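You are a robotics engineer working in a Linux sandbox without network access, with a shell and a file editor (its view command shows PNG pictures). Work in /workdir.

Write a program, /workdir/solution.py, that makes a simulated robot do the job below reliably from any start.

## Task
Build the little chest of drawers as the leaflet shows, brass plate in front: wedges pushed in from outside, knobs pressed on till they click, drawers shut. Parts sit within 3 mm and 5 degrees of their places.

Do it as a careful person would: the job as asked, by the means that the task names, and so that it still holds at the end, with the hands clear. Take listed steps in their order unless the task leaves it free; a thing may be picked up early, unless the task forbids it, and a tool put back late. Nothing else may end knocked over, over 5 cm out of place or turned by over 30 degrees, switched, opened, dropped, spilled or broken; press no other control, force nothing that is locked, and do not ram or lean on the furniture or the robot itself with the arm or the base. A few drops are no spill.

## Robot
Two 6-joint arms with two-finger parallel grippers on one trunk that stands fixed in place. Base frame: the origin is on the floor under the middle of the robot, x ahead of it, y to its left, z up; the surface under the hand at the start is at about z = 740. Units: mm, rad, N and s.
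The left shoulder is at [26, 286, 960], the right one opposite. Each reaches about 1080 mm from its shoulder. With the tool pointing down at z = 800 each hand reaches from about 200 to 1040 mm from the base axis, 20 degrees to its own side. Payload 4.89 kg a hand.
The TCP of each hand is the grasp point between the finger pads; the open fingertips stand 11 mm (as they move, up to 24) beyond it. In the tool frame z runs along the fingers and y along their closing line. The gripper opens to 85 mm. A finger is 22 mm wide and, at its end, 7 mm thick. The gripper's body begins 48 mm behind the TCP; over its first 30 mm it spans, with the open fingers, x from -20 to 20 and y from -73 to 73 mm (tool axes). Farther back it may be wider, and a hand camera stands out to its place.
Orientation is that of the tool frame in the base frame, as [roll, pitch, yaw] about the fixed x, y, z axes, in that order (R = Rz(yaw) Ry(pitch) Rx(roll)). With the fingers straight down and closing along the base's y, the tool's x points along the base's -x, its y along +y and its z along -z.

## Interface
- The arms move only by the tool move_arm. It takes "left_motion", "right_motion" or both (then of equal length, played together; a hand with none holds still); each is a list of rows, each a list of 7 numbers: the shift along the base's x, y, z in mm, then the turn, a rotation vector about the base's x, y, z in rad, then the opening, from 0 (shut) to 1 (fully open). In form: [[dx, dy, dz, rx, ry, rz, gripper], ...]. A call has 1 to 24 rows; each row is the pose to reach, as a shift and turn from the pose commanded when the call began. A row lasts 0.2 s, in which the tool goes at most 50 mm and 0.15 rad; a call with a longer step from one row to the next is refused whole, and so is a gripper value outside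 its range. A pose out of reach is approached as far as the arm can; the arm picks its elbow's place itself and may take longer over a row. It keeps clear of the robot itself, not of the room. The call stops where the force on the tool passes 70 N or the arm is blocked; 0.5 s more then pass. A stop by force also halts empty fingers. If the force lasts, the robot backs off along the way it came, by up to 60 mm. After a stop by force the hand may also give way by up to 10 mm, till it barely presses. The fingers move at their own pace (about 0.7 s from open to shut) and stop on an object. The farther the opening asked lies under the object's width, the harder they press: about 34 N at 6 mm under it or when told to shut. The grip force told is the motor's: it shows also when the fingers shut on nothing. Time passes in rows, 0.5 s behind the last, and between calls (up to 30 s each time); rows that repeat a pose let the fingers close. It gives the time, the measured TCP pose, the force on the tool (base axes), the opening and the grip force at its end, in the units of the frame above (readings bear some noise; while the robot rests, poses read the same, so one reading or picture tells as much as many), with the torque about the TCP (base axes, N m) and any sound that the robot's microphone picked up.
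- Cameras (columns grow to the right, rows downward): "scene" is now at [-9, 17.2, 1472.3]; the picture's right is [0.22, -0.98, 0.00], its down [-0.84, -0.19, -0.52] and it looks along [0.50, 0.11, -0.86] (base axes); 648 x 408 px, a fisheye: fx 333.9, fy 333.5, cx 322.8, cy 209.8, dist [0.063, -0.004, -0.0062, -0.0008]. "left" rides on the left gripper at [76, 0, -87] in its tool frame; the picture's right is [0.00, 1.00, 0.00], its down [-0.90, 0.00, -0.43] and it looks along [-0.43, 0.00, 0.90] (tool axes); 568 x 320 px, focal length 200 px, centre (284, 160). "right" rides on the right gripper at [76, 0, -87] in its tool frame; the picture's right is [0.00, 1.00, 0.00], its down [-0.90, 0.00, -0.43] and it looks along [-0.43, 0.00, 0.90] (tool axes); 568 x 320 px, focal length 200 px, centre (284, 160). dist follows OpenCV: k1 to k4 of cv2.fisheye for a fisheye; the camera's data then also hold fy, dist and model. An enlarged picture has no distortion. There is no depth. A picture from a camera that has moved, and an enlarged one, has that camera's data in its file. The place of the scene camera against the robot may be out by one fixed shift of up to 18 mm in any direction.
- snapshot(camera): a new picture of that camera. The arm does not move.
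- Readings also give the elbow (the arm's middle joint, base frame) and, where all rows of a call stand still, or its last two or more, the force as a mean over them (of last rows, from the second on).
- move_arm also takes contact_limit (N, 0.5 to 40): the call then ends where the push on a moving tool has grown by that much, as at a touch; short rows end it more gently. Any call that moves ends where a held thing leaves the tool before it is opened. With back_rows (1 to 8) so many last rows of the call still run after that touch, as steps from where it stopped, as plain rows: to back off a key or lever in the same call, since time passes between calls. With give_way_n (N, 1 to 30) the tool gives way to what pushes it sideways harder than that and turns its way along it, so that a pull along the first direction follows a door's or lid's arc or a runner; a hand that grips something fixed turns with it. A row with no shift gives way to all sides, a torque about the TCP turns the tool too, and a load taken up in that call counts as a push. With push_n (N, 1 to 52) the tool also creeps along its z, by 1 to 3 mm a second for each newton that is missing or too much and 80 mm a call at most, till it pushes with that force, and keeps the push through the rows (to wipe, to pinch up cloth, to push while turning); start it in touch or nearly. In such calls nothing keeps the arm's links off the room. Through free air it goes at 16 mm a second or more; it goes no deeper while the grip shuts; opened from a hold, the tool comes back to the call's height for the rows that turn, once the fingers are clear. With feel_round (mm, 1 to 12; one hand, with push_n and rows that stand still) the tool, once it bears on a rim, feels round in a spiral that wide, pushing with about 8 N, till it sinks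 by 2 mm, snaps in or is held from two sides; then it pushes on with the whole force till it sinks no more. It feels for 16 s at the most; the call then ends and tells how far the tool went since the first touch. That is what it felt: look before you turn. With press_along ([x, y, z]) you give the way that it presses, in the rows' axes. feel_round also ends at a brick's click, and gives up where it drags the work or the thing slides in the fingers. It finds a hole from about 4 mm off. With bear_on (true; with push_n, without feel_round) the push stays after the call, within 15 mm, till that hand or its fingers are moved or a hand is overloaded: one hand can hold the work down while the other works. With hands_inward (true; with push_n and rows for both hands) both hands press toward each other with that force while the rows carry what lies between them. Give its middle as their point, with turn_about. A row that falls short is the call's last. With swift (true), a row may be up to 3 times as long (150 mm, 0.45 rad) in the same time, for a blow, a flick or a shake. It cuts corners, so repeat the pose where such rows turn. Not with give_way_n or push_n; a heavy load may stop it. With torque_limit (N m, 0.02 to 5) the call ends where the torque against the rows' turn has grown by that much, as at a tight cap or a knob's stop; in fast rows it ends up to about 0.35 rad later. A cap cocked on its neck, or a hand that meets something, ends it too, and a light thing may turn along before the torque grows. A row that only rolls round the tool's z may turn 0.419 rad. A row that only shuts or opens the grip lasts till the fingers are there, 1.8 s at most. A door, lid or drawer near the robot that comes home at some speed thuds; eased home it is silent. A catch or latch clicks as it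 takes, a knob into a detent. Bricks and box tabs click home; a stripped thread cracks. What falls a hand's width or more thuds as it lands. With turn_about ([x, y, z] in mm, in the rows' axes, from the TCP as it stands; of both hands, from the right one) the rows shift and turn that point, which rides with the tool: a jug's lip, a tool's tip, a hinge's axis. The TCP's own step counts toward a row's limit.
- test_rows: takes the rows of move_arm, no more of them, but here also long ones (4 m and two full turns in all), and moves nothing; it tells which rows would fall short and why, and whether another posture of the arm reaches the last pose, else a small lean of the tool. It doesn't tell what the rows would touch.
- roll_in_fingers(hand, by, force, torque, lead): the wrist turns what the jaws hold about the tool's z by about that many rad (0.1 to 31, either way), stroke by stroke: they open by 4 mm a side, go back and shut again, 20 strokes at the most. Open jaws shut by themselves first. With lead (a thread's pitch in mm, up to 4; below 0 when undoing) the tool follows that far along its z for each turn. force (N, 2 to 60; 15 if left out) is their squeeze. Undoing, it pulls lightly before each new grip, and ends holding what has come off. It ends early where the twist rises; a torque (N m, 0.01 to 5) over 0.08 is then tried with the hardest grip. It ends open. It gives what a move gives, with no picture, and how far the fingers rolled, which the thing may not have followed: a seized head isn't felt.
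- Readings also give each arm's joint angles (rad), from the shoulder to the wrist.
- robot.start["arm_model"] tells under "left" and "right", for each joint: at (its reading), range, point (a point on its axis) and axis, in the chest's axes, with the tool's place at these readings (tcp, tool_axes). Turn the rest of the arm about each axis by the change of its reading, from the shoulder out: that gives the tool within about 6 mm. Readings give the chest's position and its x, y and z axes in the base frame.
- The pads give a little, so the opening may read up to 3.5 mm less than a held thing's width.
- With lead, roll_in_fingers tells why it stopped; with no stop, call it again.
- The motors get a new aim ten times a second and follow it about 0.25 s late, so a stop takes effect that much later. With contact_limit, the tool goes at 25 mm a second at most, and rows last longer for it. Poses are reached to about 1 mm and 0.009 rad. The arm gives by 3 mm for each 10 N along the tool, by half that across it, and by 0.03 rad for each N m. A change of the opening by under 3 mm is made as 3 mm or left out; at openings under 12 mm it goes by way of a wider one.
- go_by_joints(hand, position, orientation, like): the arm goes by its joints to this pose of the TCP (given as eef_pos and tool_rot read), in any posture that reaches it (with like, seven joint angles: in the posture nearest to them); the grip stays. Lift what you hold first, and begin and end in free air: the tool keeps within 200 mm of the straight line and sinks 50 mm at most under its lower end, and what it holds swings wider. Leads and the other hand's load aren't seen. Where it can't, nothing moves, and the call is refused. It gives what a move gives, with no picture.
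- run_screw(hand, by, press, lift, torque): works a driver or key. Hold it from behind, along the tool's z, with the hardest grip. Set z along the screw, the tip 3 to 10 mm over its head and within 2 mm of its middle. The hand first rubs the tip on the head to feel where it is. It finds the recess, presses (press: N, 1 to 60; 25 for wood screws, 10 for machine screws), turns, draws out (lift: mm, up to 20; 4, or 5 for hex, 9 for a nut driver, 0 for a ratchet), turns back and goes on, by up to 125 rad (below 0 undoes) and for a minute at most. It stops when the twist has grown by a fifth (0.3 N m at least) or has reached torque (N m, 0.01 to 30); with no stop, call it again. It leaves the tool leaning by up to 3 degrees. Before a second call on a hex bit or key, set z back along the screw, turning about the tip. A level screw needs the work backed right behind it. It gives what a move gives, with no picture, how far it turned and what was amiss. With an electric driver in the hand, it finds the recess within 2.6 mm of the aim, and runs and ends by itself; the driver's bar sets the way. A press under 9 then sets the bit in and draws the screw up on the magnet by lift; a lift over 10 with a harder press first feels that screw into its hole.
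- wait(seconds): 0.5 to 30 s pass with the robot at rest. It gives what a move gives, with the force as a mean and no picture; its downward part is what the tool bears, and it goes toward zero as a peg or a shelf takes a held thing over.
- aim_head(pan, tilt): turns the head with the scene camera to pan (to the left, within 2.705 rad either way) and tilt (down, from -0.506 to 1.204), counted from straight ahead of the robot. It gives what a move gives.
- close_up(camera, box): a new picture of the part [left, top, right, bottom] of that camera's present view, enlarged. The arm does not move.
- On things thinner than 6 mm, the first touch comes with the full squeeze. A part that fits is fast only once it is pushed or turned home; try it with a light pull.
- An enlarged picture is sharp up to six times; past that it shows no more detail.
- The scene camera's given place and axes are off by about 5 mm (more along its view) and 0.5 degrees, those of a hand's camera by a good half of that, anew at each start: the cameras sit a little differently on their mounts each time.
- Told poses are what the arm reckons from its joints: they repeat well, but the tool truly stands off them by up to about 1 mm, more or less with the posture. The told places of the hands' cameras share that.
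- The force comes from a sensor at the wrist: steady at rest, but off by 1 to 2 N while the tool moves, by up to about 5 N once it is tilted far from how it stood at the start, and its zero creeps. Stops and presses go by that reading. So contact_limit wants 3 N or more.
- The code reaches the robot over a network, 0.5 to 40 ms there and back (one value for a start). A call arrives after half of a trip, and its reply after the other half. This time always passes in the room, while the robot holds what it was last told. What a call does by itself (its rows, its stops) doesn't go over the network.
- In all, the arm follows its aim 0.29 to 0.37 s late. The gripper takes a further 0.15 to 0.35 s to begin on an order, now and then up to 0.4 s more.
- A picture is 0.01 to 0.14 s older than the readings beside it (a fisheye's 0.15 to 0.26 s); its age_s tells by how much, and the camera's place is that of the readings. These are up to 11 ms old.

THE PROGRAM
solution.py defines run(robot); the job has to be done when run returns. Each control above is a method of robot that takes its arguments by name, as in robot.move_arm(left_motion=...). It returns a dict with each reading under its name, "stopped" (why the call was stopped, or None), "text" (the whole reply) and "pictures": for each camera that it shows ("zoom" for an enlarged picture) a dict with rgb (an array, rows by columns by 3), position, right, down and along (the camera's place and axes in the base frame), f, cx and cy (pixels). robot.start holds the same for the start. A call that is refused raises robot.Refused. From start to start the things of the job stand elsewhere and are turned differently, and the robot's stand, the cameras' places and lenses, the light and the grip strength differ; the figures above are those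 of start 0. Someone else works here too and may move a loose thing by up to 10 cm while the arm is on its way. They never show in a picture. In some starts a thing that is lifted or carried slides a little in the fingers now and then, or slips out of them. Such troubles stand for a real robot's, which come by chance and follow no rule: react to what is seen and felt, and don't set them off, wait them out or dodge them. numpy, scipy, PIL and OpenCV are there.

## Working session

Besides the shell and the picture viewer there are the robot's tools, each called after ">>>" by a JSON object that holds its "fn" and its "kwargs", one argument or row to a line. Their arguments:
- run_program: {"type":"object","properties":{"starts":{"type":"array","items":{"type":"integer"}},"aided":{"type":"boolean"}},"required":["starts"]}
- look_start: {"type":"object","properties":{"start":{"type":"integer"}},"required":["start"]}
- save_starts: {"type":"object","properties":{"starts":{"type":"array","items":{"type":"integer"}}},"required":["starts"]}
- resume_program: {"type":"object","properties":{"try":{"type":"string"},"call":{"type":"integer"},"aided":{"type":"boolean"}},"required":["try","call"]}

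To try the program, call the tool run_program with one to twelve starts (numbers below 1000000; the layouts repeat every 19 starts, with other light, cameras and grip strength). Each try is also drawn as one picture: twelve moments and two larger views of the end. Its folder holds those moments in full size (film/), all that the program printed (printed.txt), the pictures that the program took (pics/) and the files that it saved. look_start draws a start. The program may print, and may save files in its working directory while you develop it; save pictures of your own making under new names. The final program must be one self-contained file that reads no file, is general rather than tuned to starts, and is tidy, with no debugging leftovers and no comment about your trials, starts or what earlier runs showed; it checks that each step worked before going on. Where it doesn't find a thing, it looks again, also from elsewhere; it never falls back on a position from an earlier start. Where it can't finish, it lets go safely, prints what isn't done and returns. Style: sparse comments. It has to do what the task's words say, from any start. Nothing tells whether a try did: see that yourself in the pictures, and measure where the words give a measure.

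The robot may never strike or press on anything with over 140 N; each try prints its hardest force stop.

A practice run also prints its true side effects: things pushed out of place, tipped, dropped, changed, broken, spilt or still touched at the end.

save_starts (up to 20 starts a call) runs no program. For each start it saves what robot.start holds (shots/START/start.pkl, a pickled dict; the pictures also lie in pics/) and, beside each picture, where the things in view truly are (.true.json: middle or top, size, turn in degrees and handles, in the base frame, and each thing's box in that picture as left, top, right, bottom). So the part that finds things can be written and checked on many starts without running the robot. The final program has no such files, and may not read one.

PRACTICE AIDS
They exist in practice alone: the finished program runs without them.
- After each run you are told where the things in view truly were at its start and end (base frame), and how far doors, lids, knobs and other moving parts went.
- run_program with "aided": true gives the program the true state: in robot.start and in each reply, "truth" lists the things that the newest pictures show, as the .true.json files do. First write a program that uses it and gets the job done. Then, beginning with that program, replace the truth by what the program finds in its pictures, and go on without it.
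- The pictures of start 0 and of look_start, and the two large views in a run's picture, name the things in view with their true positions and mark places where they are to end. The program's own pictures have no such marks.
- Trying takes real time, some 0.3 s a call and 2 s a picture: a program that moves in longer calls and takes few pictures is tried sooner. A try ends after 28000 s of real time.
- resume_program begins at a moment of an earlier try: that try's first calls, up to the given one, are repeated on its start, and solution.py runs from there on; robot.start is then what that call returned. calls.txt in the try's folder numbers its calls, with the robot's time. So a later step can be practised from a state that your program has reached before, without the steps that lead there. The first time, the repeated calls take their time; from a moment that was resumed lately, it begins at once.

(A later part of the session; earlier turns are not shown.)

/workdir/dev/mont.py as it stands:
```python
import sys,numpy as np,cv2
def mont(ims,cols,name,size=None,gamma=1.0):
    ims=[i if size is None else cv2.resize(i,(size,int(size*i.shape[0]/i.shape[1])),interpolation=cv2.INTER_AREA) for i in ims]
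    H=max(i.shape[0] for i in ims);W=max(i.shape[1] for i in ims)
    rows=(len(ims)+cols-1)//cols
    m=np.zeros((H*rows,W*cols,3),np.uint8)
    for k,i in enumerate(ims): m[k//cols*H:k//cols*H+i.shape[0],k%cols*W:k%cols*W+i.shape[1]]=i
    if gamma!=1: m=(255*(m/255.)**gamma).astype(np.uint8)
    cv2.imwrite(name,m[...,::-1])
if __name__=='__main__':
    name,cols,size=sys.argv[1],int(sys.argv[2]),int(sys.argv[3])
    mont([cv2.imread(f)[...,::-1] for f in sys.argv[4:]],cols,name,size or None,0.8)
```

```bash
cd /workdir; cat src/f_*.py src/g_*.py
```

```text
# ---------------------------------------------------------------- the arms

SPAN = 85.0
UPPER_ARM, FOREARM, WRIST_OFFSET, WRIST_LINK, TOOL_LENGTH = 425.0, 392.0, 134.0, 100.0, 242.0
TRUNK = Body([box((-300, 180), both(560), (0, 800)), box((-200, 70), both(120), (0, 1550))])
PALM = Body([box(both(20), both(40), (-140, -48))])


def fingertip(opening):
    """How far the fingertips stand beyond the tool point."""
    return np.interp(opening, (0, 13, 30, 51, 60, 73, 85), (24.1, 24.7, 23.7, 20.9, 19.0, 15.4, 11.2))


@functools.lru_cache(None)
def gripper(least, most):
    """The room that the gripper takes at all openings between the two."""
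    tip, inner, outer = fingertip(least), least / 2, most / 2
    solids = [hull(box(both(20), both(outer + 22), (tip - 45,)), box(both(20), both(max(outer + 30, 48)), (tip - 62,)),
                   box(both(20), both(62 + outer / 4), (-78,))),
              hull(ring(40, -78, 8), ring(48, -95, 8), ring(48, -140, 8)),
              hull(box((35,), both(24), (-122, -98)), box((97,), both(24), (-77,)), box((108,), both(24), (-101, -122)))]
    for side in (1, -1):
        solids += [box(both(11), (side * inner, side * (outer + 7)), (tip - 8, tip)),
                   box(both(11), (side * inner, side * (outer + 13.5)), (tip - 36, tip - 7.5)),
                   hull(box(both(11), (side * inner, side * (outer + 13.5)), (tip - 32,)),
                        box(both(15), (side * inner, side * (outer + 30)), (tip - 43, tip - 56)))]
    return Body(solids)


@functools.lru_cache(None)
def fingers(opening):
    return Body(gripper(opening, opening).solids[3:])


class Posture:
    """The elbow-up posture of an arm for one tool pose or an array of them."""

    def __init__(self, shoulder, tools):
        side, along = np.sign(shoulder[1]), tools[..., :3, 2]
        self.shoulder, self.tools = shoulder, tools
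        self.wrist = tools[..., :3, 3] - TOOL_LENGTH * along
        x, y = np.moveaxis(self.wrist - shoulder, -1, 0)[:2]
        pan = np.arctan2(y, x) + side * np.arcsin(WRIST_OFFSET / np.maximum(np.hypot(x, y), WRIST_OFFSET))
        self.outward = side * np.stack([-np.sin(pan), np.cos(pan), 0 * pan], -1)
        self.link = side * unit(np.cross(along, self.outward))
        self.line = self.wrist - WRIST_LINK * self.link + WRIST_OFFSET * self.outward - shoulder
        self.spare = UPPER_ARM + FOREARM - np.linalg.norm(self.line, axis=-1)
        self.roll = np.degrees(np.arctan2((self.link * tools[..., :3, 1]).sum(-1), -(self.link * tools[..., :3, 0]).sum(-1)))
        self.tilt = np.degrees(np.arccos(np.clip(-along[..., 2], -1, 1)))
        self.possible = (self.spare > 10) & (self.spare < 600) & (np.abs(self.roll) < 168) & (self.tilt < 66)

    def strain(self):
        cost = 3 * np.exp(-self.spare.clip(0) / 35) + 0.2 * (self.roll / 120) ** 2 + (self.roll / 165) ** 10
        return np.where(self.possible, cost, np.inf)

    def arm_balls(self):
        """Centres and radii of balls that cover the arm down to the gripper."""
        length = np.linalg.norm(self.line)
        ahead = (UPPER_ARM ** 2 - FOREARM ** 2 + length ** 2) / (2 * length)
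        up = np.sign(self.shoulder[1]) * unit(np.cross(self.line, self.outward))
        elbow = self.shoulder + self.line * ahead / length + up * np.sqrt(max(UPPER_ARM ** 2 - ahead ** 2, 0))
        end, inward, along = self.shoulder + self.line, -WRIST_OFFSET * self.outward, self.tools[:3, 2]
        links = [(self.shoulder + inward, elbow + inward, 70, 8), (elbow + inward, elbow, 70, 3), (elbow, end, 52, 9),
                 (end - 0.1 * inward, end + inward, 50, 5), (end + inward - 20 * self.link, self.wrist, 50, 4),
                 (self.wrist - 20 * along, self.wrist + 100 * along, 48, 5)]
        return np.vstack([np.c_[np.linspace(a, b, count), np.full(count, radius)] for a, b, radius, count in links])

    def balls(self, opening):
        hand = np.array([(0, 0, -105, 50), (0, 0, -62, 32), (80, 0, -99, 38), (48, 0, -110, 28)]
                        + [ball for y in (1, -1) for ball in ((0, y * 46, -62, 32), (0, y * (opening / 2 + 14), -25, 26),
                                                              (0, y * (opening / 2 + 5), 8, 20))], float)
        return np.vstack([self.arm_balls(), np.c_[place(self.tools, hand[:, :3]), hand[:, 3]]])


def ball_gap(some, others):
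    return (cdist(some[:, :3], others[:, :3]) - some[:, 3:] - others[:, 3]).min()


def straight(a, b, length=45.0, angle=7.5):
    """Poses from a, left out, to b, in steps of at most that length and angle."""
    distance, degrees = gap_between(a, b)
    count, step = int(max(distance / length, degrees / angle)) + 1, step_between(a, b)
    return [moved(a, step * (i + 1) / count) for i in range(count)]


class Room:
    """The free room for one hand among the things, the table, the wall behind it and the other arm."""
    ENOUGH = 20.0

    def __init__(self, hand, table, things, other_arm=None):
        self.hand, self.table, self.other_arm = hand, table, other_arm
        self.clouds = [place(pose, shape.cloud).T.astype(np.float32) for shape, pose in things]
        self.bounds = np.array([(*place(pose, shape.middle), shape.radius) for shape, pose in things]).reshape(-1, 4)

    def near(self, point, reach):
        close = np.linalg.norm(self.bounds[:, :3] - point, axis=1) < self.bounds[:, 3] + reach
        return np.hstack([self.clouds[i] for i in np.flatnonzero(close)] + [np.zeros((3, 0), np.float32)])

    def body_gap(self, body, pose, enough=ENOUGH):
        back = inv(pose).astype(np.float32)
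        points = back[:3, :3] @ self.near(place(pose, body.middle), body.radius + enough) + back[:3, 3:]
        return body.gap_to(points, min(enough, place(pose, body.corners)[:, 2].min() - TABLE + 1.1))

    def arm_gap(self, tool):
        """The arm's least gap, less a margin for what the balls leave out."""
        posture = Posture(self.hand.shoulder, tool)
        if not posture.possible:
            return -np.inf
        balls = posture.balls(SPAN / 2)
        wrist = balls[17:-10]
        gaps = [(wrist[:, 2] - wrist[:, 3]).min() - TABLE - 15, -(TRUNK.depth(balls[17:, :3]) + balls[17:, 3]).max() - 10]
        if self.table is not None:
            gaps.append((self.table.high[1] - place(inv(self.table.pose), balls[:, :3])[:, 1] - balls[:, 3]).min())
        if self.other_arm is not None:
            gaps.append(ball_gap(balls, self.other_arm) - 5)
        points = self.near(posture.wrist, 200).T[::6]
        if len(points):
            gaps.append((cdist(wrist[:, :3], points).min(1) - wrist[:, 3]).min() - 8)
        return min(gaps)

    def gap(self, tool, body, load=None):
        return min(self.body_gap(body, tool), self.arm_gap(tool), self.body_gap(load[0], tool @ load[1]) if load else np.inf)

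    def clears(self, tool, body):
        return self.body_gap(body, tool, 1.6) > 1.5 and self.arm_gap(tool) > 1.5

    def swing(self, a, b):
        """Poses from a to b on a straight line, the tool turning as the wrist's joints do."""
        rolls = [Posture(self.hand.shoulder, pose).roll for pose in (a, b)]
        poses = [a]
        for share in np.linspace(0, 1, 2 + int(max(abs(rolls[1] - rolls[0]), gap_between(a, b)[1]) / 25))[1:]:
            pose = a + share * (b - a)
            along = unit(pose[:3, 2])
            across = unit(np.cross(along, X))
            pose[:3, :3] = np.c_[np.cross(across, along), across, along]
            poses.append(pose @ turn(Z, np.interp(share, (0, 1), rolls) - Posture(self.hand.shoulder, pose).roll))
        path, last, travelled = [], a, 0.0
        fine = [pose for p, q in zip(poses, poses[1:]) for pose in straight(p, q, 10, 1.7)]
        for before, pose in zip([a] + fine, fine):
            if np.any(np.array(gap_between(last, pose)) > (48, 8.3)):
                path.append(before)
                last = before
        return path + [b]

    def path(self, a, b, body, load=None):
        """A free way from a to b that rises no higher than it must."""
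        ends = min(self.gap(a, body, load), self.gap(b, body, load))
        for height, pull in itertools.product((0, 30, 60, 100, 150, 210, 280), (0, 90, 200)):
            level = max(a[2, 3], b[2, 3]) + height
            tops = [shift(*(pull * unit((self.hand.shoulder - pose[:3, 3]) * (1, 1, 0)))) @ raised(pose, level - pose[2, 3])
                    for pose in (a, b)]
            if not Posture(self.hand.shoulder, np.array(tops)).possible.all():
                continue
            middle = self.swing(*tops)
            if all(self.gap(pose, body, load) > min(14, max(ends, 8)) for pose in middle[:-1] + tops):
                legs = straight(a, tops[0], 24), straight(tops[1], b, 24)
                if all(self.gap(pose, body, load) > min(ends - 1, 6) for pose in legs[0] + legs[1]):
                    return (straight(a, tops[0]) + middle + straight(tops[1], b))
        raise Failed(f'no free way for the {self.hand.name} hand')


class Link:
    """The robot and its latest readings."""

    def __init__(self, robot):
        self.robot, self.readings, self.rested, self.clicks = robot, robot.start, True, 0

    def call(self, name, **arguments):
        count_call()
        try:
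            reply = getattr(self.robot, name)(**arguments)
        except self.robot.Refused as refusal:
            raise Failed(f'the robot refused: {refusal}') from None
        truly(reply, name)
        self.clicks += any(line.startswith('heard') and ('snap' in line or 'click' in line) for line in reply['text'].splitlines())
        if 'left_eef_pos' in reply:
            self.readings = {key: value for key, value in reply.items() if key not in ('pictures', 'truth')}
            self.rested = name == 'wait'
        return reply

    def rest(self):
        """Lets the arms creep to their end, so that the readings go with the next picture."""
        if not self.rested:
            self.call('wait', seconds=0.6)

    def close_up(self, camera, box):
        return self.call('close_up', camera=camera, box=[int(round(edge)) for edge in box])['pictures']['zoom']


class Head:
    """The head's camera, whose told place is put right by what the hands see."""
    DOUBT = np.array([12, 12, 5, 0.008, 0.008, 0.008])

    def __init__(self, link):
        self.link, self.view, self.rise, self.error, self.anchors = link, None, 0.0, np.zeros(6), {}

    def look(self):
        self.link.call('aim_head', pan=0.0, tilt=0.9)
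        self.link.rest()
        self.view = View(stitched([self.link.close_up('scene', (left, top, left + 190, top + 190))
                                   for left in (138, 318) for top in (25, 205)]))
        self.view.colours = Colours(self.view, table_tint(self.view.rgb))
        return self.amend(self.error)

    def amend(self, error):
        self.error, self.view.pose = error, moved(raised(self.view.told, self.rise), error)
        return self.view

    def learn(self, things):
        """Learns from the things that are sure, and shifts the others to match."""
        seen = [thing for thing in things if thing.pixel is not None]
        self.anchors.update({thing: np.r_[thing.pixel, thing.middle] for thing in seen if thing.sure})
        pairs = np.reshape(list(self.anchors.values()), (-1, 5))

        def misses(error):
            return np.r_[error / self.DOUBT, (self.amend(error).project(pairs[:, 2:]) - pairs[:, :2]).ravel()]

        self.amend(least_squares(misses, self.error, x_scale=self.DOUBT, loss='soft_l1', f_scale=2.0).x)
        for thing in seen:
            if not thing.sure:
                thing.pose = shift(*self.view.on_plane(thing.pixel, thing.middle[2]) - thing.middle) @ thing.pose


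class Hand:
    def __init__(self, link, name):
        start = link.robot.start
        self.link, self.name = link, name
        self.shoulder = np.add(start['chest position'], start['arm_model'][name]['point'][0])
        self.camera = View(start['pictures'][name])
        self.mount = inv(self.pose) @ self.camera.told
        self.lens, self.tint = None, None
        self.aim, self.opening = self.pose, SPAN
        self.thing, self.grip, self.hold = None, None, None
        self.way_out, self.mishaps = None, collections.Counter()

    def reading(self, name):
        return np.array(self.link.readings[f'{self.name}_{name}'], float)

    @property
    def pose(self):
        pose = shift(*self.reading('eef_pos'))
        pose[:3, :3] = Rotation.from_euler('xyz', self.reading('tool_rot')).as_matrix()
        return pose

    @property
    def width(self):
        return float(self.reading('grip_width'))

    @property
    def body(self):
        width = round(self.width if self.thing else self.opening)
        return gripper(width, width)

    @property
    def load(self):
        return (self.thing.shape, self.grip) if self.thing else None

    def balls(self):
        return Posture(self.shoulder, self.pose).balls(self.width)

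    def holds(self):
        return self.hold is not None and -4.5 < self.width - self.hold.width < 3.5

    def follow(self, poses, opening=None, loaded=False, **options):
        """Moves through the poses; tells whether a touch ended the move."""
        self.opening = self.opening if opening is None else opening
        for first in range(0, len(poses), 20):
            part = poses[first:first + 20]
            rows = [[*map(float, step_between(self.aim, pose)), float(np.clip(self.opening / SPAN, 0, 1))] for pose in part]
            reply = self.link.call('move_arm', **{f'{self.name}_motion': rows}, **options)
            heard(reply)
            astray = gap_between(self.pose, part[-1])[0] > (25 if loaded else 6)
            self.aim = self.pose if reply['stopped'] or astray or 'push_n' in options else part[-1]
            if self.thing and not self.holds():
                raise Failed(f'the {self.thing.kind} slipped out of the {self.name} hand')
            if options and (reply['stopped'] or astray):
                return True
            if reply['stopped'] or astray:
                raise Failed(f"the {self.name} hand was stopped: {reply['stopped'] or 'it fell short'}")
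        return False

    def glide(self, pose, opening=None, pace=24.0, **options):
        return self.follow(straight(self.aim, pose, pace) + [pose], opening, **options)

    def corrected(self, pose):
        """The aim that takes out the arm's present lag on the way to the pose."""
        return moved(pose, step_between(self.pose, self.aim))

    def settle(self, pose, tolerance=0.45):
        self.glide(pose)
        for _ in range(3):
            distance, angle = gap_between(self.pose, pose)
            if distance < tolerance and angle < 0.2:
                break
            self.follow([self.corrected(pose)] * 2)

    def ease_off(self, pose):
        """Leaves a place at which the hand presses."""
        self.glide(pose, pace=10, loaded=True)
        self.aim = self.pose

    def press(self, direction, force, depth):
        """Pushes on by up to the depth till it meets that force, then gives way till it barely presses."""
        free = self.reading('ft_force')
        self.glide(shift(*depth * direction) @ self.aim, pace=1.2, contact_limit=force)
        for _ in range(4):
            load = (free - self.reading('ft_force')) @ direction
            note('   press', load)
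            if load < 2.5:
                break
            self.follow([shift(*-direction * load / 4.5) @ self.aim], loaded=True)
        self.aim = self.pose

    def set_fingers(self, opening):
        self.follow([self.aim], opening)

    def equip(self, view, tool):
        """Notes in the view what the hand itself hides."""
        view.blockers = [(fingers(round(self.width)), tool, 0.3), (PALM, tool, 0.0)]
        return view

    def imagined(self, tool):
        """The camera's view from that tool pose, with no picture in it."""
        view = copy.copy(self.camera)
        view.pose = tool @ self.mount
        return self.equip(view, tool)

    def look(self, points=None):
        """A picture, enlarged to the points if there are any."""
        self.link.rest()
        if points is None:
            picture = self.link.call('snapshot', camera=self.name)['pictures'][self.name]
        else:
            pixels, size = self.imagined(self.pose).project(points), self.camera.size
            box = np.clip([pixels.min(0) - 3, pixels.max(0) + 3], 0, size)
            half = np.maximum((box[1] - box[0]) / 2, size / 11)
            middle = np.clip(box.mean(0), half, size - half)
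            picture = self.link.close_up(self.name, np.r_[middle - half, middle + half])
        view = View({**picture, 'position': place(self.pose, self.mount[:3, 3])}, LEVEL if self.lens is None else self.lens)
        if self.tint is None:
            self.tint = table_tint(view.rgb)
        view.colours = Colours(view, self.tint)
        return self.equip(view, self.pose)
```

```bash
cd /workdir; cat src/h_*.py; cat dev/build.py dev/lib.py dev/sub.py dev/t11.py
```

```text
# ---------------------------------------------------------------- grasps

class Hold:
    """A way to pinch a part: along an axis through a point, which lies so deep in the pads and so far off their middle."""

    def __init__(self, point, axis, width, depths, slides=(0,), play=10.0, cost=0.0):
        self.width, self.opening = width, min(width + play, SPAN)
        self.body = gripper(round(width + 3.2, 1), self.opening)
        self.tips = box(both(11), both(width / 2), (fingertip(width),))
        grips, costs = [], []
        for closing, angle in itertools.product((axis, -axis), range(0, 360, 5)):
            along = place(turn(axis, angle), np.roll(np.abs(axis), 1))
            frame = shift(*point)
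            frame[:3, :3] = np.c_[np.cross(closing, along), closing, along]
            for depth, slide in itertools.product(depths, slides):
                grips.append(frame @ shift(-slide, 0, depth - fingertip(width)))
                costs.append(cost + 0.2 * abs(depth - depths[0]) + 0.05 * abs(slide))
        self.grips, self.costs = np.array(grips), np.array(costs)


SIDE_HOLDS = [Hold((0, 0, 102), X, 12, (14, 9)), Hold((0, 0, 100), Y, 36, (4, 1, -2), (0, -4, 4), cost=4)]
HOLDS = {
    'plinth': [Hold((x, -1, 0), X, 51.4, (6,), play=5.6) for x in both(32)],
    'rack': [Hold((x, 0, 0), X, 46.6, (6,), play=6.3) for x in both(30)],
    'left side': SIDE_HOLDS,
    'right side': SIDE_HOLDS,
    'partition': [Hold((0, 0, 70), X, 12, (12, 7)), Hold((0, 0, 68), Y, 80, (4, 1, -2), (0, -4, 4), cost=4)],
    'back': [Hold((x, 0, 71), Y, 6, (12, 7, 3), play=10, cost=0.02 * abs(abs(x) - 32)) for x in (*both(22), *both(32), *both(43))],
    'cover': [Hold((0, 0, 24), Y, 16, (9, 6, 3), play=14)],
    'wedge': [Hold((-15, 0, 7), Y, 14, (2, 3.5, 0.5), (0, -3, 3, -5, 5)), Hold((0, 0, 4), X, 43.9, (1, -1), cost=1)],
    'shelf': [Hold((0, -27, 4), X, 58.3, (3.3, 2.3, 1.3, 0.3), play=9),
              Hold((0, 0, 4), X, 58.3, (3.3,), cost=0.3), Hold((0, 0, 4), Y, 80, (3.3,), cost=2)],
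    'drawer': [Hold((0, -27, 24), X, 50.9, (8, 3, 0), play=9), Hold((0, 0, 21), X, 50.9, (6, 0), cost=0.3),
               Hold((0, 27, 24), X, 50.9, (6, 0), cost=1), Hold((0, 0, 18), Y, 80, (3, -3), cost=2)],
    'knob': [Hold((0, 0, 12.5), X, 15, (7, 5.5, 4, 2.5), (0, -2, 2, -4, 4, -6, 6), play=8)],
}

# Turns that leave a part as it was.
ALIKE = collections.defaultdict(lambda: [LEVEL], {
    'partition': [LEVEL, turn(Z, 180)], 'back': [LEVEL, turn(Z, 180)], 'cover': [LEVEL, turn(Z, 180)],
    'shelf': [a @ b for a in (LEVEL, turn(Z, 180)) for b in (LEVEL, shift(z=8) @ turn(Y, 180))],
    'knob': [turn(Z, angle) for angle in range(0, 360, 15)],
})

# How a part goes in: the last stretch, on which it is guided; how far short of home the fingers let it go;
# the lean of the tool towards the chest; the play above its bed; the most force it needs.
Fitting = collections.namedtuple('Fitting', 'run short lean play force')
FITTINGS = {
    'left side': Fitting(13, 0, 0, 0, 20), 'right side': Fitting(13, 0, 0, 0, 20), 'partition': Fitting(13, 0, 0, 0, 20),
    'back': Fitting(86, 0, 0, 0, 16), 'cover': Fitting(33, 0, 0, 0, 20), 'wedge': Fitting(30, 13, 15, 1.2, 8),
    'shelf': Fitting(80, 38, 10, 0.35, 6), 'drawer': Fitting(90, 42, 20, 0.35, 6), 'knob': Fitting(8, 0, 40, 0, 12),
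}
HOVER = 45.0

Plan = collections.namedtuple('Plan', 'hand thing hold grip alike goal cost')


def backed(tool, distance):
    return tool @ shift(z=-distance)


def grasp_plan(scene, hands, things, goals, way=-Z, lean=0, run=0, goal_costs=0.0):
    """The cheapest way for one of the hands to take one of the things and bring it to one of the goals, or None.

    Going in at a goal takes a run along the way."""
    kind, goals, options = things[0].kind, np.array(goals), []
    for hand, hold in itertools.product(hands, HOLDS[kind]):
        puts = Posture(hand.shoulder, goals[:, None] @ hold.grips)
        if way[2] < -0.5:
            off = puts.tilt / 25
        else:
            off = np.degrees(np.arccos(np.clip(puts.tools[..., :3, 2] @ pointing(heading_of(way), lean)[:3, 2], -1, 1))) / 12
        camera_ahead = puts.tools[..., :3, 0] @ (way * (1, 1, 0)) > 0.1
        put_costs = puts.strain() + np.where(off < 3, off ** 2, np.inf) + (1 + lean / 8) * camera_ahead
        put_costs += np.reshape(goal_costs, (-1, 1))
        usable = np.flatnonzero(np.isfinite(put_costs.min(0)))
        for thing in things:
            picks = Posture(hand.shoulder, (thing.pose @ np.array(ALIKE[kind]))[:, None] @ hold.grips[usable])
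            pick_costs = picks.strain() + (picks.tilt / 45) ** 2 + 2 * hand.mishaps[kind]
            pick_costs[(picks.tools[..., 2, :3] @ hold.tips.T).min(-1) + picks.tools[..., 2, 3] < TABLE + 0.5] = np.inf
            totals = hold.costs[usable] + pick_costs.min(0) + put_costs[:, usable].min(0)
            options += [(totals[k], hand, thing, hold, usable[k], pick_costs[:, k], put_costs[:, usable[k]])
                        for k in np.flatnonzero(np.isfinite(totals))]

    @functools.lru_cache(None)
    def room(hand, *without):
        return Room(hand, scene.table, scene.besides(*without))

    @functools.lru_cache(None)
    def can_put(hand, thing, hold, i, goal):
        passing = [goals[goal], *straight(goals[goal], shift(*-way * (run + 15)) @ goals[goal], 20)]
        tools = [pose @ hold.grips[i] for pose in passing] + [backed(goals[goal] @ hold.grips[i], 30)]
        return (all(room(hand, thing, *scene.riders(thing)).clears(tool, hold.body) for tool in tools)
                and (not run or all(room(hand, thing, *scene.all('plinth')).body_gap(thing.shape, pose, 2) > 1 for pose in passing)))

    def can_pick(hand, thing, hold, i, alike):
        tool = thing.pose @ ALIKE[kind][alike] @ hold.grips[i]
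        return all(room(hand).clears(pose, hold.body) for pose in (tool, backed(tool, 15), backed(tool, HOVER), raised(tool, 30)))

    def first(costs, most, fits):
        return next((k for k in np.argsort(costs)[:most] if np.isfinite(costs[k]) and fits(k)), None)

    best = None
    for total, hand, thing, hold, i, pick_costs, put_costs in sorted(options, key=lambda option: option[0])[:2000]:
        if best and total > best.cost - 0.5:
            break
        goal = first(put_costs, 3, functools.partial(can_put, hand, thing, hold, i))
        alike = None if goal is None else first(pick_costs, 12, functools.partial(can_pick, hand, thing, hold, i))
        if alike is not None and (not best or hold.costs[i] + pick_costs[alike] + put_costs[goal] < best.cost):
            best = Plan(hand, thing, hold, hold.grips[i], ALIKE[kind][alike], goal, hold.costs[i] + pick_costs[alike] + put_costs[goal])
    return best


def distances(thing, spots, heading, *areas):
    """How far the thing is from rectangles (middle, half size) laid at each of the spots."""
    points = place(thing.pose, thing.shape.points[::1 + len(thing.shape.points) // 100])
    local = place(turn(Z, -heading), points[None] - spots[:, None])[..., :2]
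    return [np.linalg.norm((np.abs(local - middle) - half).clip(0), axis=2).min(1) for middle, half in areas]


def best_site(scene, hands):
    """Where the chest stands with its front towards the robot and room to work, and the parts that are in the way there."""
    chest = scene.all('plinth')[0]
    spots = box(np.arange(500, 800, 12), np.arange(-160, 340, 12), (TABLE + 18,))
    tools = [(0, shift(-90, 0, 115) @ pointing(0, 15)), (0, shift(64, 0, 180) @ pointing(90)),
             (1, shift(90, 0, 115) @ pointing(180, 15)), (1, shift(-32, -70, 30) @ pointing(90, 42)),
             (1, shift(-32, -90, 80) @ pointing(90, 10))]
    upright = [shift(x, 0, 30) @ pointing(heading) for x in both(32) for heading in both(90)]
    best = np.inf, None, []
    for heading in np.arange(min(heading_of(scene.table.pose[:3, 0]), -90) - 10, -64, 7.5):
        sites = np.array([shift(*spot) for spot in spots]) @ turn(Z, heading)
        cost = 0.002 * np.linalg.norm(spots - chest.pose[:3, 3], axis=1)
        cost += sum(Posture(hands[side].shoulder, sites @ tool).strain() for side, tool in tools)
        cost += np.min([Posture(hand.shoulder, chest.pose @ grip).strain() + Posture(hand.shoulder, sites @ grip).strain()
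                        for hand in hands for grip in upright], axis=0)
        for corners, least in ((box(both(96), both(56), (0,)), 25), (box(both(60), (-140,), (0,)), -200)):
            margin = scene.table.margin(spots[:, None] + place(turn(Z, heading), corners)).min(1)
            cost += np.where(margin > least, 2 * np.exp(-margin.clip(-40) / 40), np.inf)
        hindrances = {}
        for thing in scene.things:
            if thing is not chest:
                beside, ahead = distances(thing, spots, heading, ((0, 0), (96, 56)), ((0, -120), (65, 65)))
                weight, reach = {'leaflet': (5, 45), 'cover': (2, 20)}.get(thing.kind, (4, 25))
                hindrance = np.where(beside > 10, weight * np.exp(-beside / reach), np.inf)
                hindrance += {'cover': 0, 'drawer': 2, 'wedge': 0.5}.get(thing.kind, 6) * np.exp(-ahead / 15)
                if thing.kind in ('drawer', 'wedge', 'shelf', 'cover'):
                    hindrances[thing] = hindrance
                    hindrance = hindrance.clip(max=3)
                cost += hindrance
        i = cost.argmin()
        if cost[i] < best[0]:
            best = cost[i], sites[i], [thing for thing, hindrance in hindrances.items() if hindrance[i] > 3]
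    note('site', best[0], [t.kind for t in best[2]])
    if best[1] is None:
        raise Failed('there is no room for the chest')
    return best[1:]
import glob,sys,re
text=''.join(open(f).read() for f in sorted(glob.glob('/workdir/src/*.py')))
if len(sys.argv)>1:
    text=text.replace('RESUME = None',f"RESUME = '/workdir/runs/{sys.argv[1]}/state{sys.argv[2]}.pkl'")
open('/workdir/solution.py','w').write(text)
compile(text,'solution.py','exec')
import glob,os
_here=os.path.dirname(os.path.abspath(__file__))
for _f in sorted(glob.glob(_here+'/../src/*.py')): exec(compile(open(_f).read(),_f,'exec'))
import pickle,sys,time
from mont import mont
def overlay(view,items,scale=2,gamma=.75,others=()):
    im=cv2.resize((255*(view.rgb/255.)**gamma).astype(np.uint8),None,fx=scale,fy=scale,interpolation=cv2.INTER_CUBIC)
    for k,(shape,pose) in enumerate(items):
        px,_,_=visible_edges(view,shape,pose,[o for j,o in enumerate(items) if j!=k]+list(others))
        col=[(0,255,255),(255,255,0),(255,0,255),(0,255,0),(60,60,255)][k%5]
        for u,v in px: cv2.circle(im,(int((u*scale-.5)*16),int((v*scale-.5)*16)),12,col,-1,cv2.LINE_AA,4)
    return im
np.set_printoptions(precision=2,suppress=True,linewidth=160)
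import json
from PIL import Image
def load_pic(path):
    d=json.load(open(path+'.json')); d['rgb']=np.array(Image.open(path+'.png').convert('RGB'))
    return d
def sub(f,a,b):
    f='/workdir/src/'+[n for n in __import__('os').listdir('/workdir/src') if n.startswith(f)][0]
    t=open(f).read(); assert a in t,(f,a); open(f,'w').write(t.replace(a,b))
from lib import *
import lib, types
lib.NOTES=False
class H: pass
hands=[]
for n,sd in (('left',1),('right',-1)):
    h=H(); h.name=n; h.shoulder=np.array([60,420*sd,960.]); hands.append(h)
ims=[]
for s in map(int,sys.argv[1:]):
    table,things,off=pickle.load(open(f'data/scene{s}.pkl','rb'))
    S=Scene(); S.table=table; S.things=[Thing(k,shift(*off)@p) for k,p in things]
    t=time.time(); site,clear=best_site(S,hands)
    print(s,'site',site[:2,3],heading_of(site[:3,0]).round(),round(time.time()-t,1),[c.kind for c in clear])
    chest=S.all('plinth')[0]
    im=np.zeros((450,600,3),np.uint8)
    def draw(shape,pose,col):
        for p in place(pose,shape.points): cv2.circle(im,(int(300-p[1]/2),int((1100-p[0])/2)),0,col,-1)
    for th in S.things: draw(th.shape,th.pose,(90,90,90) if th is chest else (255,255,255))
    draw(chest.shape,site,(0,255,0)); cv2.putText(im,str(s),(10,30),0,1,(255,255,0),2)
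    c=place(table.pose,box(*np.c_[table.low,table.high],(0,)))[[0,1,3,2]]
    cv2.polylines(im,[np.c_[300-c[:,1]/2,(1100-c[:,0])/2].astype(np.int32)],True,(0,120,0))
    ims.append(im)
    out=[]
    for c in clear: c.pose=shift(x=2000)@c.pose
    for kind,slot,way in [('plinth',LEVEL,-Z)]+PLACES:
        t=time.time(); f=FITTINGS.get(kind,Fitting(0,0,0,0,0)); w=site[:3,:3]@way
        goals=[shift(*-w*f.short)@site@slot@a for a in ALIKE[kind]]
        hs=hands
        best=grasp_plan(S,hs,{th:-5*(kind=='knob' and th.pose[2,2]<.9) for th in S.all(kind)},goals,w,f.lean,f.run-f.short)
        if not best: out.append(f'{kind}:NONE'); continue
        pk=Posture(best.hand.shoulder,best.thing.pose@best.alike@best.grip); pt=Posture(best.hand.shoulder,goals[best.goal]@best.grip)
        out.append(f"{kind[:5]}:{best.hand.name[0]} c{best.cost:.1f} t{pk.tilt:.0f}/{pt.tilt:.0f}"+(f' {time.time()-t:.0f}s' if time.time()-t>3 else ''))
        if kind=='plinth': chest.pose=site
        else:
            S.things.remove(best.thing); S.built.append((SHAPES[kind],slot)); chest.shape=Group(S.built)
    print('  ',' | '.join(out),flush=True)
mont(ims,4,'pics/sites.png',480)
```

```bash
cd /workdir; cat src/i_*.py
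```

```text
# ---------------------------------------------------------------- the job

def swollen(thing, margin):
    """Corners of the thing's box, grown sideways."""
    corners = place(thing.pose, thing.shape.corners)
    return (corners[:, None] + box(both(margin), both(margin), (0,))).reshape(-1, 3)


class Job:
    def __init__(self, robot):
        self.link = Link(robot)
        self.hands = [Hand(self.link, name) for name in ('left', 'right')]
        self.scene = Scene()
        self.drift, self.drift_known = np.zeros(3), False
        self.steps = list(PLACES)
        self.barred = []

    @property
    def chest(self):
        if not self.scene.all('plinth'):
            raise Failed('the plinth is not to be seen')
        return self.scene.all('plinth')[0]

    def other(self, hand):
        return self.hands[hand is self.hands[0]]

    # ---- getting about

    def room(self, hand, *without):
        return Room(hand, self.scene.table, self.scene.besides(*without), self.other(hand).balls())

    def route(self, hand, pose, opening=None):
        widths = sorted(round(width) for width in (hand.width, hand.width if opening is None else opening))
        return self.room(hand).path(hand.aim, pose, gripper(*widths), hand.load) + [pose]

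    def travel(self, hand, pose, opening=None):
        hand.follow(self.route(hand, pose, opening), opening)

    def park(self, hand):
        rest = shift(360, np.sign(hand.shoulder[1]) * 450, 1100) @ pointing()
        if gap_between(hand.pose, rest)[0] > 10:
            self.travel(hand, rest)

    def make_way(self, hand):
        try:
            self.park(self.other(hand))
        except Failed:
            self.park(hand)
            self.park(self.other(hand))

    def park_both(self):
        self.make_way(self.hands[0])
        self.park(self.hands[0])

    def call_up(self, hand):
        self.make_way(hand)
        if hand.lens is None:
            self.calibrate(hand)

    # ---- looking

    def overview(self):
        """Brings what is known up to date from the head's camera."""
        self.park_both()
        self.link.call('aim_head', pan=0.0, tilt=0.9)
        self.link.rest()
        view = View(stitched([self.link.close_up('scene', (left, top, left + 190, top + 190))
                              for left in (138, 318) for top in (25, 205)]))
        view.pose = shift(*self.drift) @ view.pose
        view.colours = Colours(view, table_tint(view.rgb))
        if self.scene.table is None:
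            rough = Scene(Table(view))
            rough.find_leaflet(view)
            for pose in rough.search(view, 'plinth', rise=15):
                self.drift[2] = TABLE + 18 - Fit([view], SHAPES['plinth'], pose, leeway((30, 30, 30), (0, 0, 2)), search=False).pose[2, 3]
            view.pose = shift(*self.drift) @ view.pose
            self.scene.table = Table(view)
        self.scene.review(view)
        self.scene.discover(view)
        show('overview', view, self.scene.besides())
        note('missing', {k: self.scene.missing(k) for k in self.scene.wanted if self.scene.missing(k)})

    def viewpoint(self, hand, point, heading, tilt, distance):
        """A free tool pose near the one wished for from which the camera sees the point."""
        room, ahead = self.room(hand), heading_of(point - hand.shoulder)
        for farther, lean, aside in itertools.product((0, 50), (tilt, tilt - 15, tilt + 15), (0, 20, -20, 45, -45)):
            tool = pointing(ahead + heading + aside, lean)
            sight = place(tool @ turn(Y, -17), Z)
            tool = shift(*(point - (distance + farther) * sight - place(tool, hand.mount[:3, 3]))) @ tool
            if room.gap(tool, hand.body) > 15 and Posture(hand.shoulder, tool).strain() < 2:
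                return tool
        return None

    def calibrate(self, hand):
        """Finds how the hand's camera sits on its mount, from several views of the plinth."""
        chest, sightings = self.chest, []
        for wish in ((0, 5, 290), (-95, 15, 230), (0, 30, 220), (95, 15, 230)):
            tool = self.viewpoint(hand, chest.middle, *wish)
            if tool is None:
                continue
            self.travel(hand, tool)
            slack = 10 if self.drift_known else 28
            view = hand.look(swollen(chest, slack + 5))
            fit = Fit([view], chest.shape, chest.pose, leeway((slack, slack, 10), (1, 1, 3)), self.scene.besides(chest))
            show('calibrate', view, [(chest.shape, fit.pose)])
            if self.scene.sureness(view, chest, fit) < 0.5:
                raise Failed('the plinth is not where it was')
            if not self.drift_known:
                self.drift[:2], self.drift_known = (fit.pose - chest.pose)[:2, 3], True
                for thing in self.scene.things + [self.scene.table]:
                    thing.pose = shift(*self.drift[:2]) @ thing.pose
            sightings.append((view, fit))
        if len(sightings) < 2:
            raise Failed(f'the {hand.name} hand cannot get a view of the plinth')
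        hand.lens, chest.pose = calibrated(sightings, [2.5, 2.5, 5, 0.005, 0.005, 0.005], TABLE + 18)
        note('lens', hand.name, len(sightings), step_between(LEVEL, hand.lens) * [1, 1, 1, 57, 57, 57], chest.pose[:3, 3])

    def inspect(self, hand, thing):
        view = hand.look(swollen(thing, 30))
        spin = (0.3, 0.3, 0 if thing.kind == 'knob' and thing.pose[2, 2] > 0.9 else 8)
        fit = Fit([view], thing.shape, thing.pose, leeway((7, 7, 1.5), spin), self.scene.besides(thing))
        sureness = self.scene.sureness(view, thing, fit)
        note('  inspect', thing.kind, sureness, fit.count, step_between(thing.pose, fit.pose) * [1, 1, 1, 57, 57, 57])
        if sureness < 0.4:
            show('lost ' + thing.kind, view, self.scene.besides())
            raise Failed(f'the {thing.kind} is not where it was')
        thing.pose = fit.pose
        self.scene.touch_up(view, thing)
        show('inspect ' + thing.kind, view, self.scene.besides())

    def room_beside(self, hand, passing):
        """The room that is left for the hand while the other one passes through the poses."""
        other = self.other(hand)
        busy = np.vstack([Posture(other.shoulder, pose).balls(other.width + 10) for pose in passing])
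        return Room(hand, self.scene.table, self.scene.besides() + [(other.thing.shape, other.pose @ other.grip)] if other.thing else self.scene.besides(), busy)

    def watch(self, hand, passing, thing):
        """Takes the hand to where its camera best adds to what the other one sees of the part that it holds."""
        worker, room = self.other(hand), self.room_beside(hand, passing)
        shape, pose, own = thing.shape, worker.pose @ worker.grip if worker.thing else thing.pose, worker.imagined(worker.pose)
        point, options = place(pose, shape.middle) - 0.3 * shape.radius * Z, []
        for heading, (tilt, above), distance in itertools.product(range(0, 360, 20), ((10, 10), (30, 5), (45, 0)), (230, 310)):
            tool = pointing(heading, tilt)
            sight = place(tool @ turn(Y, -25 - above), Z)
            tool = shift(*(point - distance * sight - place(tool, hand.mount[:3, 3]))) @ tool
            strain = Posture(hand.shoulder, tool).strain()
            if strain < 2.5 and room.gap(tool, hand.body) > 18:
                view = hand.imagined(tool)
                view.blockers.append((worker.body, worker.pose, 0.0))
                doubts = (doubt_left([own, view], shape, pose, self.scene.besides(thing)),
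                          doubt_left([view], SHAPES['plinth'], self.chest.pose, self.scene.besides(self.chest, thing) + [(shape, pose)]))
                options.append((np.log(doubts[0]) + 0.5 * np.log(doubts[1]) + 0.15 * strain, heading, tilt, distance, doubts, tool))
        for *why, tool in sorted(options, key=lambda option: option[0])[:5]:
            try:
                path = self.route(hand, tool)
            except Failed:
                continue
            note('  watch', len(options), np.hstack(why))
            return hand.follow(path)
        raise Failed(f'the {hand.name} hand cannot get a view of the {thing.kind}')

    def measure(self, hand, thing, slot, shifts, turns, frame):
        """Takes the poses of the chest and of a part at it from the pictures of both hands."""
        chest, watcher = self.chest, self.other(hand)
        near = place(chest.pose @ slot, thing.shape.corners)
        around = place(chest.pose, chest.shape.points)
        points = np.vstack([place(thing.pose, thing.shape.corners), near, around[cdist(around, near).min(1) < 45]])
        views = hand.look(points), watcher.look(points)
        views[0].blockers.append((watcher.body, watcher.pose, 0.0))
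        views[1].blockers.append((hand.body, hand.pose, 0.0))
        pair, rest, fits = (thing, chest), self.scene.besides(thing, chest), {}
        guesses, close = [thing.pose, chest.pose], leeway((3, 3, 3), (1, 1, 1))
        for i, wide in ((1, leeway((14, 14, 3), (0.5, 0.5, 4))), (0, leeway(np.maximum(shifts, 3), np.maximum(turns, 1), frame))):
            others = rest + [(pair[1 - i].shape, pair[1 - i].pose)]
            for k in (1, 0):
                fit = Fit([views[k]], pair[i].shape, pair[i].pose, close if (1, i) in fits else wide, others)
                fit.sure = self.scene.sureness(views[k], pair[i], fit, others)
                if fit.count >= 25 and fit.sure > 0.45:
                    fits[k, i], pair[i].pose = fit, fit.pose
                else:
                    note('   unsure', pair[i].kind, k, fit.count, fit.sure)
            if (0, i) not in fits and (1, i) not in fits:
                for k in (0, 1): show(f'lost {pair[i].kind} {k}', views[k], [(one.shape, one.pose) for one in pair])
                raise Failed(f'the {pair[i].kind} is not where it was')
        spreads = [leeway(shifts, turns, frame), leeway((14, 14, 1), (0.2, 0.2, 4))]
        poses = reconciled(fits, guesses, spreads, leeway((3, 3, 3), (0.4, 0.4, 0.4)))
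        sure = [round(float(fit.sure), 2) for fit in fits.values()]
        fits = {(k, i): Fit([views[k]], pair[i].shape, poses[k, i], close, rest + [(pair[1 - i].shape, poses[k, 1 - i])], search=False)
                for k, i in fits}
        poses = reconciled(fits, guesses, spreads, leeway((3, 3, 3), (0.4, 0.4, 0.4)))
        thing.pose, chest.pose = poses[0, 0], poses[0, 1]
        note('  measure', sure, [fit.count for fit in fits.values()], np.array([step_between(guesses[0], thing.pose) * [1, 1, 1, 57, 57, 57]]).round(1)[0],
             step_between(guesses[1], chest.pose)[:3].round(1), step_between(poses[0, 0], poses[1, 0])[:3].round(1))
        for k in (0, 1): show(f'{thing.kind} {k}', views[k], [(pair[i].shape, poses[k, i]) for i in (0, 1)])

    def examine(self, hand, slot):
        """Measures how the fingers hold the part."""
        self.link.rest()
        hand.thing.pose = hand.pose @ hand.grip
        self.measure(hand, hand.thing, slot, (9, 1, 9), (0.8, 7, 0.8), hand.pose)
        hand.grip = inv(hand.pose) @ hand.thing.pose

    # ---- handling

    def take(self, plan):
        hand, thing, hold = plan.hand, plan.thing, plan.hold
        note('take', thing.kind, hand.name, plan.cost, thing.pose[:3, 3])
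        self.call_up(hand)
        self.travel(hand, backed(thing.pose @ plan.alike @ plan.grip, HOVER), hold.opening)
        self.inspect(hand, thing)
        tool = thing.pose @ plan.alike @ plan.grip
        if self.room(hand).body_gap(hold.body, tool) < 0.3:
            raise Failed(f'the fingers have no room at the {thing.kind}')
        hand.settle(backed(tool, 22), 0.6)
        hand.glide(hand.corrected(tool), pace=5, contact_limit=6)
        note('  at grasp', step_between(tool, hand.pose)[:3], hand.reading('ft_force'))
        if gap_between(hand.pose, tool)[0] > 2.5:
            hand.glide(backed(tool, HOVER))
            raise Failed(f'the fingers met something on their way to the {thing.kind}')
        hand.hold = hold
        hand.set_fingers(max(hold.width - 8, 0))
        note('  width', hand.width, hand.reading('ft_force'))
        if not hand.holds():
            raise Failed(f'the fingers missed the {thing.kind}')
        lag = place(inv(hand.pose), tool[:3, 3]) * (1, 0, 1)
        hand.thing, hand.grip = thing, shift(*lag) @ inv(plan.grip)
        self.scene.remove(thing)
        hand.glide(raised(hand.aim, 30), pace=10)

    def let_go(self, hand):
        thing, thing.pose = hand.thing, hand.pose @ hand.grip
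        hand.thing = None
        self.scene.add(thing)
        hand.set_fingers(hand.hold.opening)
        hand.glide(backed(hand.aim, HOVER), pace=12)

    def set_down(self, hand, pose):
        thing = hand.thing
        self.travel(hand, raised(pose @ inv(hand.grip), 25))
        hand.glide(raised(pose @ inv(hand.grip), -3), pace=4, contact_limit=6)
        note('  down', (hand.pose @ hand.grip)[2, 3] - pose[2, 3], hand.reading('ft_force'))
        self.let_go(hand)
        thing.pose = pose
        self.inspect(hand, thing)

    def bring(self, thing, poses):
        plan = grasp_plan(self.scene, self.hands, {thing: 0}, poses, -Z, barred=self.barred)
        if plan is None:
            raise Failed(f'there is no way to move the {thing.kind}')
        self.take(plan)
        self.set_down(plan.hand, poses[plan.goal])

    def free_spots(self, thing, *taken):
        """Spots on the table with the most room round them, within reach of both hands."""
        spots = box(np.arange(330, 800, 15), np.arange(-400, 400, 15), (TABLE,))
        spots = spots[self.scene.table.margin(spots) > thing.shape.radius + 20]
        points = np.vstack([place(pose, shape.points[::8]) for shape, pose in self.scene.besides(thing) + list(taken)])
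        room = cdist(spots[:, :2], points[:, :2]).min(1) - thing.shape.radius
        reach = np.max([np.linalg.norm((spots - hand.shoulder)[:, :2], axis=1) for hand in self.hands], axis=0)
        cost = 4 * np.exp(-room / 30) + np.exp((reach - 860) / 50) + 0.003 * np.linalg.norm(spots - thing.middle, axis=1)
        return spots[[i for i in np.argsort(cost) if room[i] > 8]]

    def site_plinth(self):
        site, in_the_way = best_site(self.scene, self.hands)
        note('site at', site[:3, 3], heading_of(site[:3, 0]))
        for thing in in_the_way:
            spot = self.free_spots(thing, (SHAPES['cover'], site), (SHAPES['cover'], site @ shift(y=-110)))[0]
            self.bring(thing, [shift(*(spot - thing.middle)[:2]) @ thing.pose])
        self.bring(self.chest, [site])

    def steady(self, hand, passing):
        """Holds the chest down by its handle, clear of the other hand's poses."""
        top, room, options = self.chest.pose @ shift(z=HEIGHT + 34), self.room_beside(hand, passing), []
        for heading, tilt, spin in itertools.product(range(0, 360, 30), (0, 20, 35), range(0, 360, 90)):
            tool = pointing(heading, tilt) @ turn(Z, spin)
            tips = place(tool, box(both(11), both(7), (fingertip(0),)))
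            tool = shift(*top[:3, 3] - tips[tips[:, 2] < tips[:, 2].min() + 0.1].mean(0)) @ tool
            posture = Posture(hand.shoulder, tool)
            if posture.possible:
                crowding = 8 * np.exp(-ball_gap(posture.balls(0), room.other_arm) / 25)
                options.append((posture.strain() + (tilt / 30) ** 2 + crowding, tool))
        tool = next((tool for _, tool in sorted(options, key=lambda option: option[0])
                     if room.gap(raised(tool, 8), gripper(0, 0)) > 6), None)
        if tool is None:
            raise Failed('there is no room to hold the chest')
        self.travel(hand, raised(tool, 18), 0)
        hand.glide(raised(tool, -5), pace=4, contact_limit=6)
        hand.follow([hand.aim] * 12, push_n=32, press_along=[0.0, 0.0, -1.0], bear_on=True)
        note('  steady', step_between(tool, hand.pose)[:3], hand.reading('ft_force'), Posture(hand.shoulder, tool).tilt)

    def offset(self, thing, slot):
        """Shift and turn of the thing from the slot, in the chest's axes."""
        return step_between(slot, inv(self.chest.pose) @ thing.pose)

    def insert(self, hand, slot, way):
        thing, helper = hand.thing, self.other(hand)
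        fitting, firm = FITTINGS[thing.kind], thing.kind == 'knob'

        def tool(short):
            return self.chest.pose @ shift(*(Z * fitting.play - way * short)) @ slot @ inv(hand.grip)

        self.travel(hand, tool(fitting.run + 18))
        passing = [tool(fitting.run + 18), tool(fitting.short), backed(tool(fitting.short), HOVER)]
        for attempt in range(4):
            if firm or not attempt:
                self.watch(helper, passing, thing)
            self.examine(hand, slot)
            if firm:
                self.steady(helper, passing)
            hand.settle(tool(fitting.run + 3))
            note('  entry', place(inv(self.chest.pose), hand.pose[:3, 3]) - place(inv(self.chest.pose), tool(fitting.run + 3)[:3, 3]))
            if firm:
                probe(self, hand, tool, way, fitting.run, fitting.force)
            else:
                hand.glide(hand.corrected(tool(fitting.short or -1.5)), pace=3, contact_limit=fitting.force)
            thing.pose = hand.pose @ hand.grip
            note('  left', self.offset(thing, slot) * [1, 1, 1, 57, 57, 57], hand.reading('ft_force'))
            if firm:
                helper.ease_off(raised(helper.aim, 40))
                self.watch(helper, passing, thing)
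            self.examine(hand, slot)
            note('  seen', self.offset(thing, slot) * [1, 1, 1, 57, 57, 57])
            if -self.offset(thing, slot)[:3] @ way < (fitting.short + 6 if fitting.short else 1.5):
                return self.let_go(hand)
            hand.glide(shift(*self.chest.pose[:3, :3] @ way * -(self.offset(thing, slot)[:3] @ way + fitting.run + 12)) @ hand.aim, pace=6)
        raise Failed(f'the {thing.kind} does not go in')

    def push_home(self, hand, thing, slot, way):
        """Pushes a wedge, shelf or drawer the rest of its way with the shut fingertips."""
        firm, helper = thing.kind == 'wedge', self.other(hand)
        face = place(slot, {'wedge': (-21.9, 0, 6.5), 'shelf': (0, -40, 4), 'drawer': (0, -40, 26 if slot[2, 3] < 1 else 12)}[thing.kind])
        out = -self.offset(thing, slot)[:3] @ way

        def tool(short, tilt, spin):
            return self.chest.pose @ shift(*face - short * way) @ pointing(heading_of(way), tilt) @ shift(11, 0, -fingertip(0)) @ turn(Z, spin)

        room = self.room(hand, thing)
        stance = next((one for one in itertools.product((10, 3, 14) if firm else (42, 35, 50, 28), (0, 180))
                       if all(room.clears(tool(short, *one), gripper(0, 0)) for short in (3, out + 12))), None)
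        if stance is None:
            raise Failed(f'there is no room to push the {thing.kind}')
        self.travel(hand, tool(out + 12, *stance), 0)
        if firm:
            self.steady(helper, [tool(out + 12, *stance), tool(0, *stance)])
            probe(self, hand, lambda short: tool(short, *stance), way, 8, 25)
            helper.ease_off(raised(helper.aim, 40))
        else:
            hand.glide(hand.corrected(tool(-0.8, *stance)), pace=4, contact_limit=8)
        note('  pushed', stance, place(inv(self.chest.pose), hand.pose[:3, 3]) - place(inv(self.chest.pose), tool(0, *stance)[:3, 3]), hand.reading('ft_force'))
        thing.pose = self.chest.pose @ slot
        hand.glide(backed(shift(*self.chest.pose[:3, :3] @ way * -6) @ hand.aim, HOVER), pace=12)
        if firm:
            self.watch(helper, [hand.pose], thing)

    def verify(self, hand, thing, slot, way):
        """How far the part sits from its place, in the chest's axes."""
        self.measure(hand, thing, slot, 1.5 + 5 * np.abs(way), (1, 1, 1), self.chest.pose)
        note('  sits', self.offset(thing, slot) * [1, 1, 1, 57, 57, 57])
        return self.offset(thing, slot)

    def mount(self, kind, slot, way):
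        fitting, direction = FITTINGS[kind], self.chest.pose[:3, :3] @ way
        slots = [slot @ alike for alike in ALIKE[kind]]
        hands = [self.hands[int(way[0] < 0)]] if kind == 'wedge' else self.hands
        things = {thing: -5.0 * (kind == 'knob' and thing.pose[2, 2] < 0.9) for thing in self.scene.all(kind)}
        if not things:
            raise Failed(f'no {kind} is to be seen')
        goals = [shift(*-direction * fitting.short) @ self.chest.pose @ one for one in slots]
        plan = grasp_plan(self.scene, hands, things, goals, direction, fitting.lean, fitting.run - fitting.short, self.barred)
        if plan is None:
            raise Failed(f'there is no way to take the {kind}')
        hand, thing = plan.hand, plan.thing
        self.take(plan)
        hand.grip = hand.grip @ inv(ALIKE[kind][plan.goal])
        self.insert(hand, slot, way)
        if fitting.short:
            self.verify(hand, thing, shift(*-way * fitting.short) @ slot, way)
            self.push_home(hand, thing, slot, way)
        self.verify(hand, thing, slot, way)
        self.scene.build_in(thing, slot)

    def build(self):
        if not self.scene.things:
            self.overview()
            for hand in self.hands:
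                self.call_up(hand)
            self.site_plinth()
        while self.steps:
            checkpoint(self)
            self.mount(*self.steps[0])
            self.steps.pop(0)
        self.park_both()


def run(robot):
    job = restored(robot) or Job(robot)
    try:
        job.build()
    except Failed as trouble:
        print('Not done:', trouble)
```

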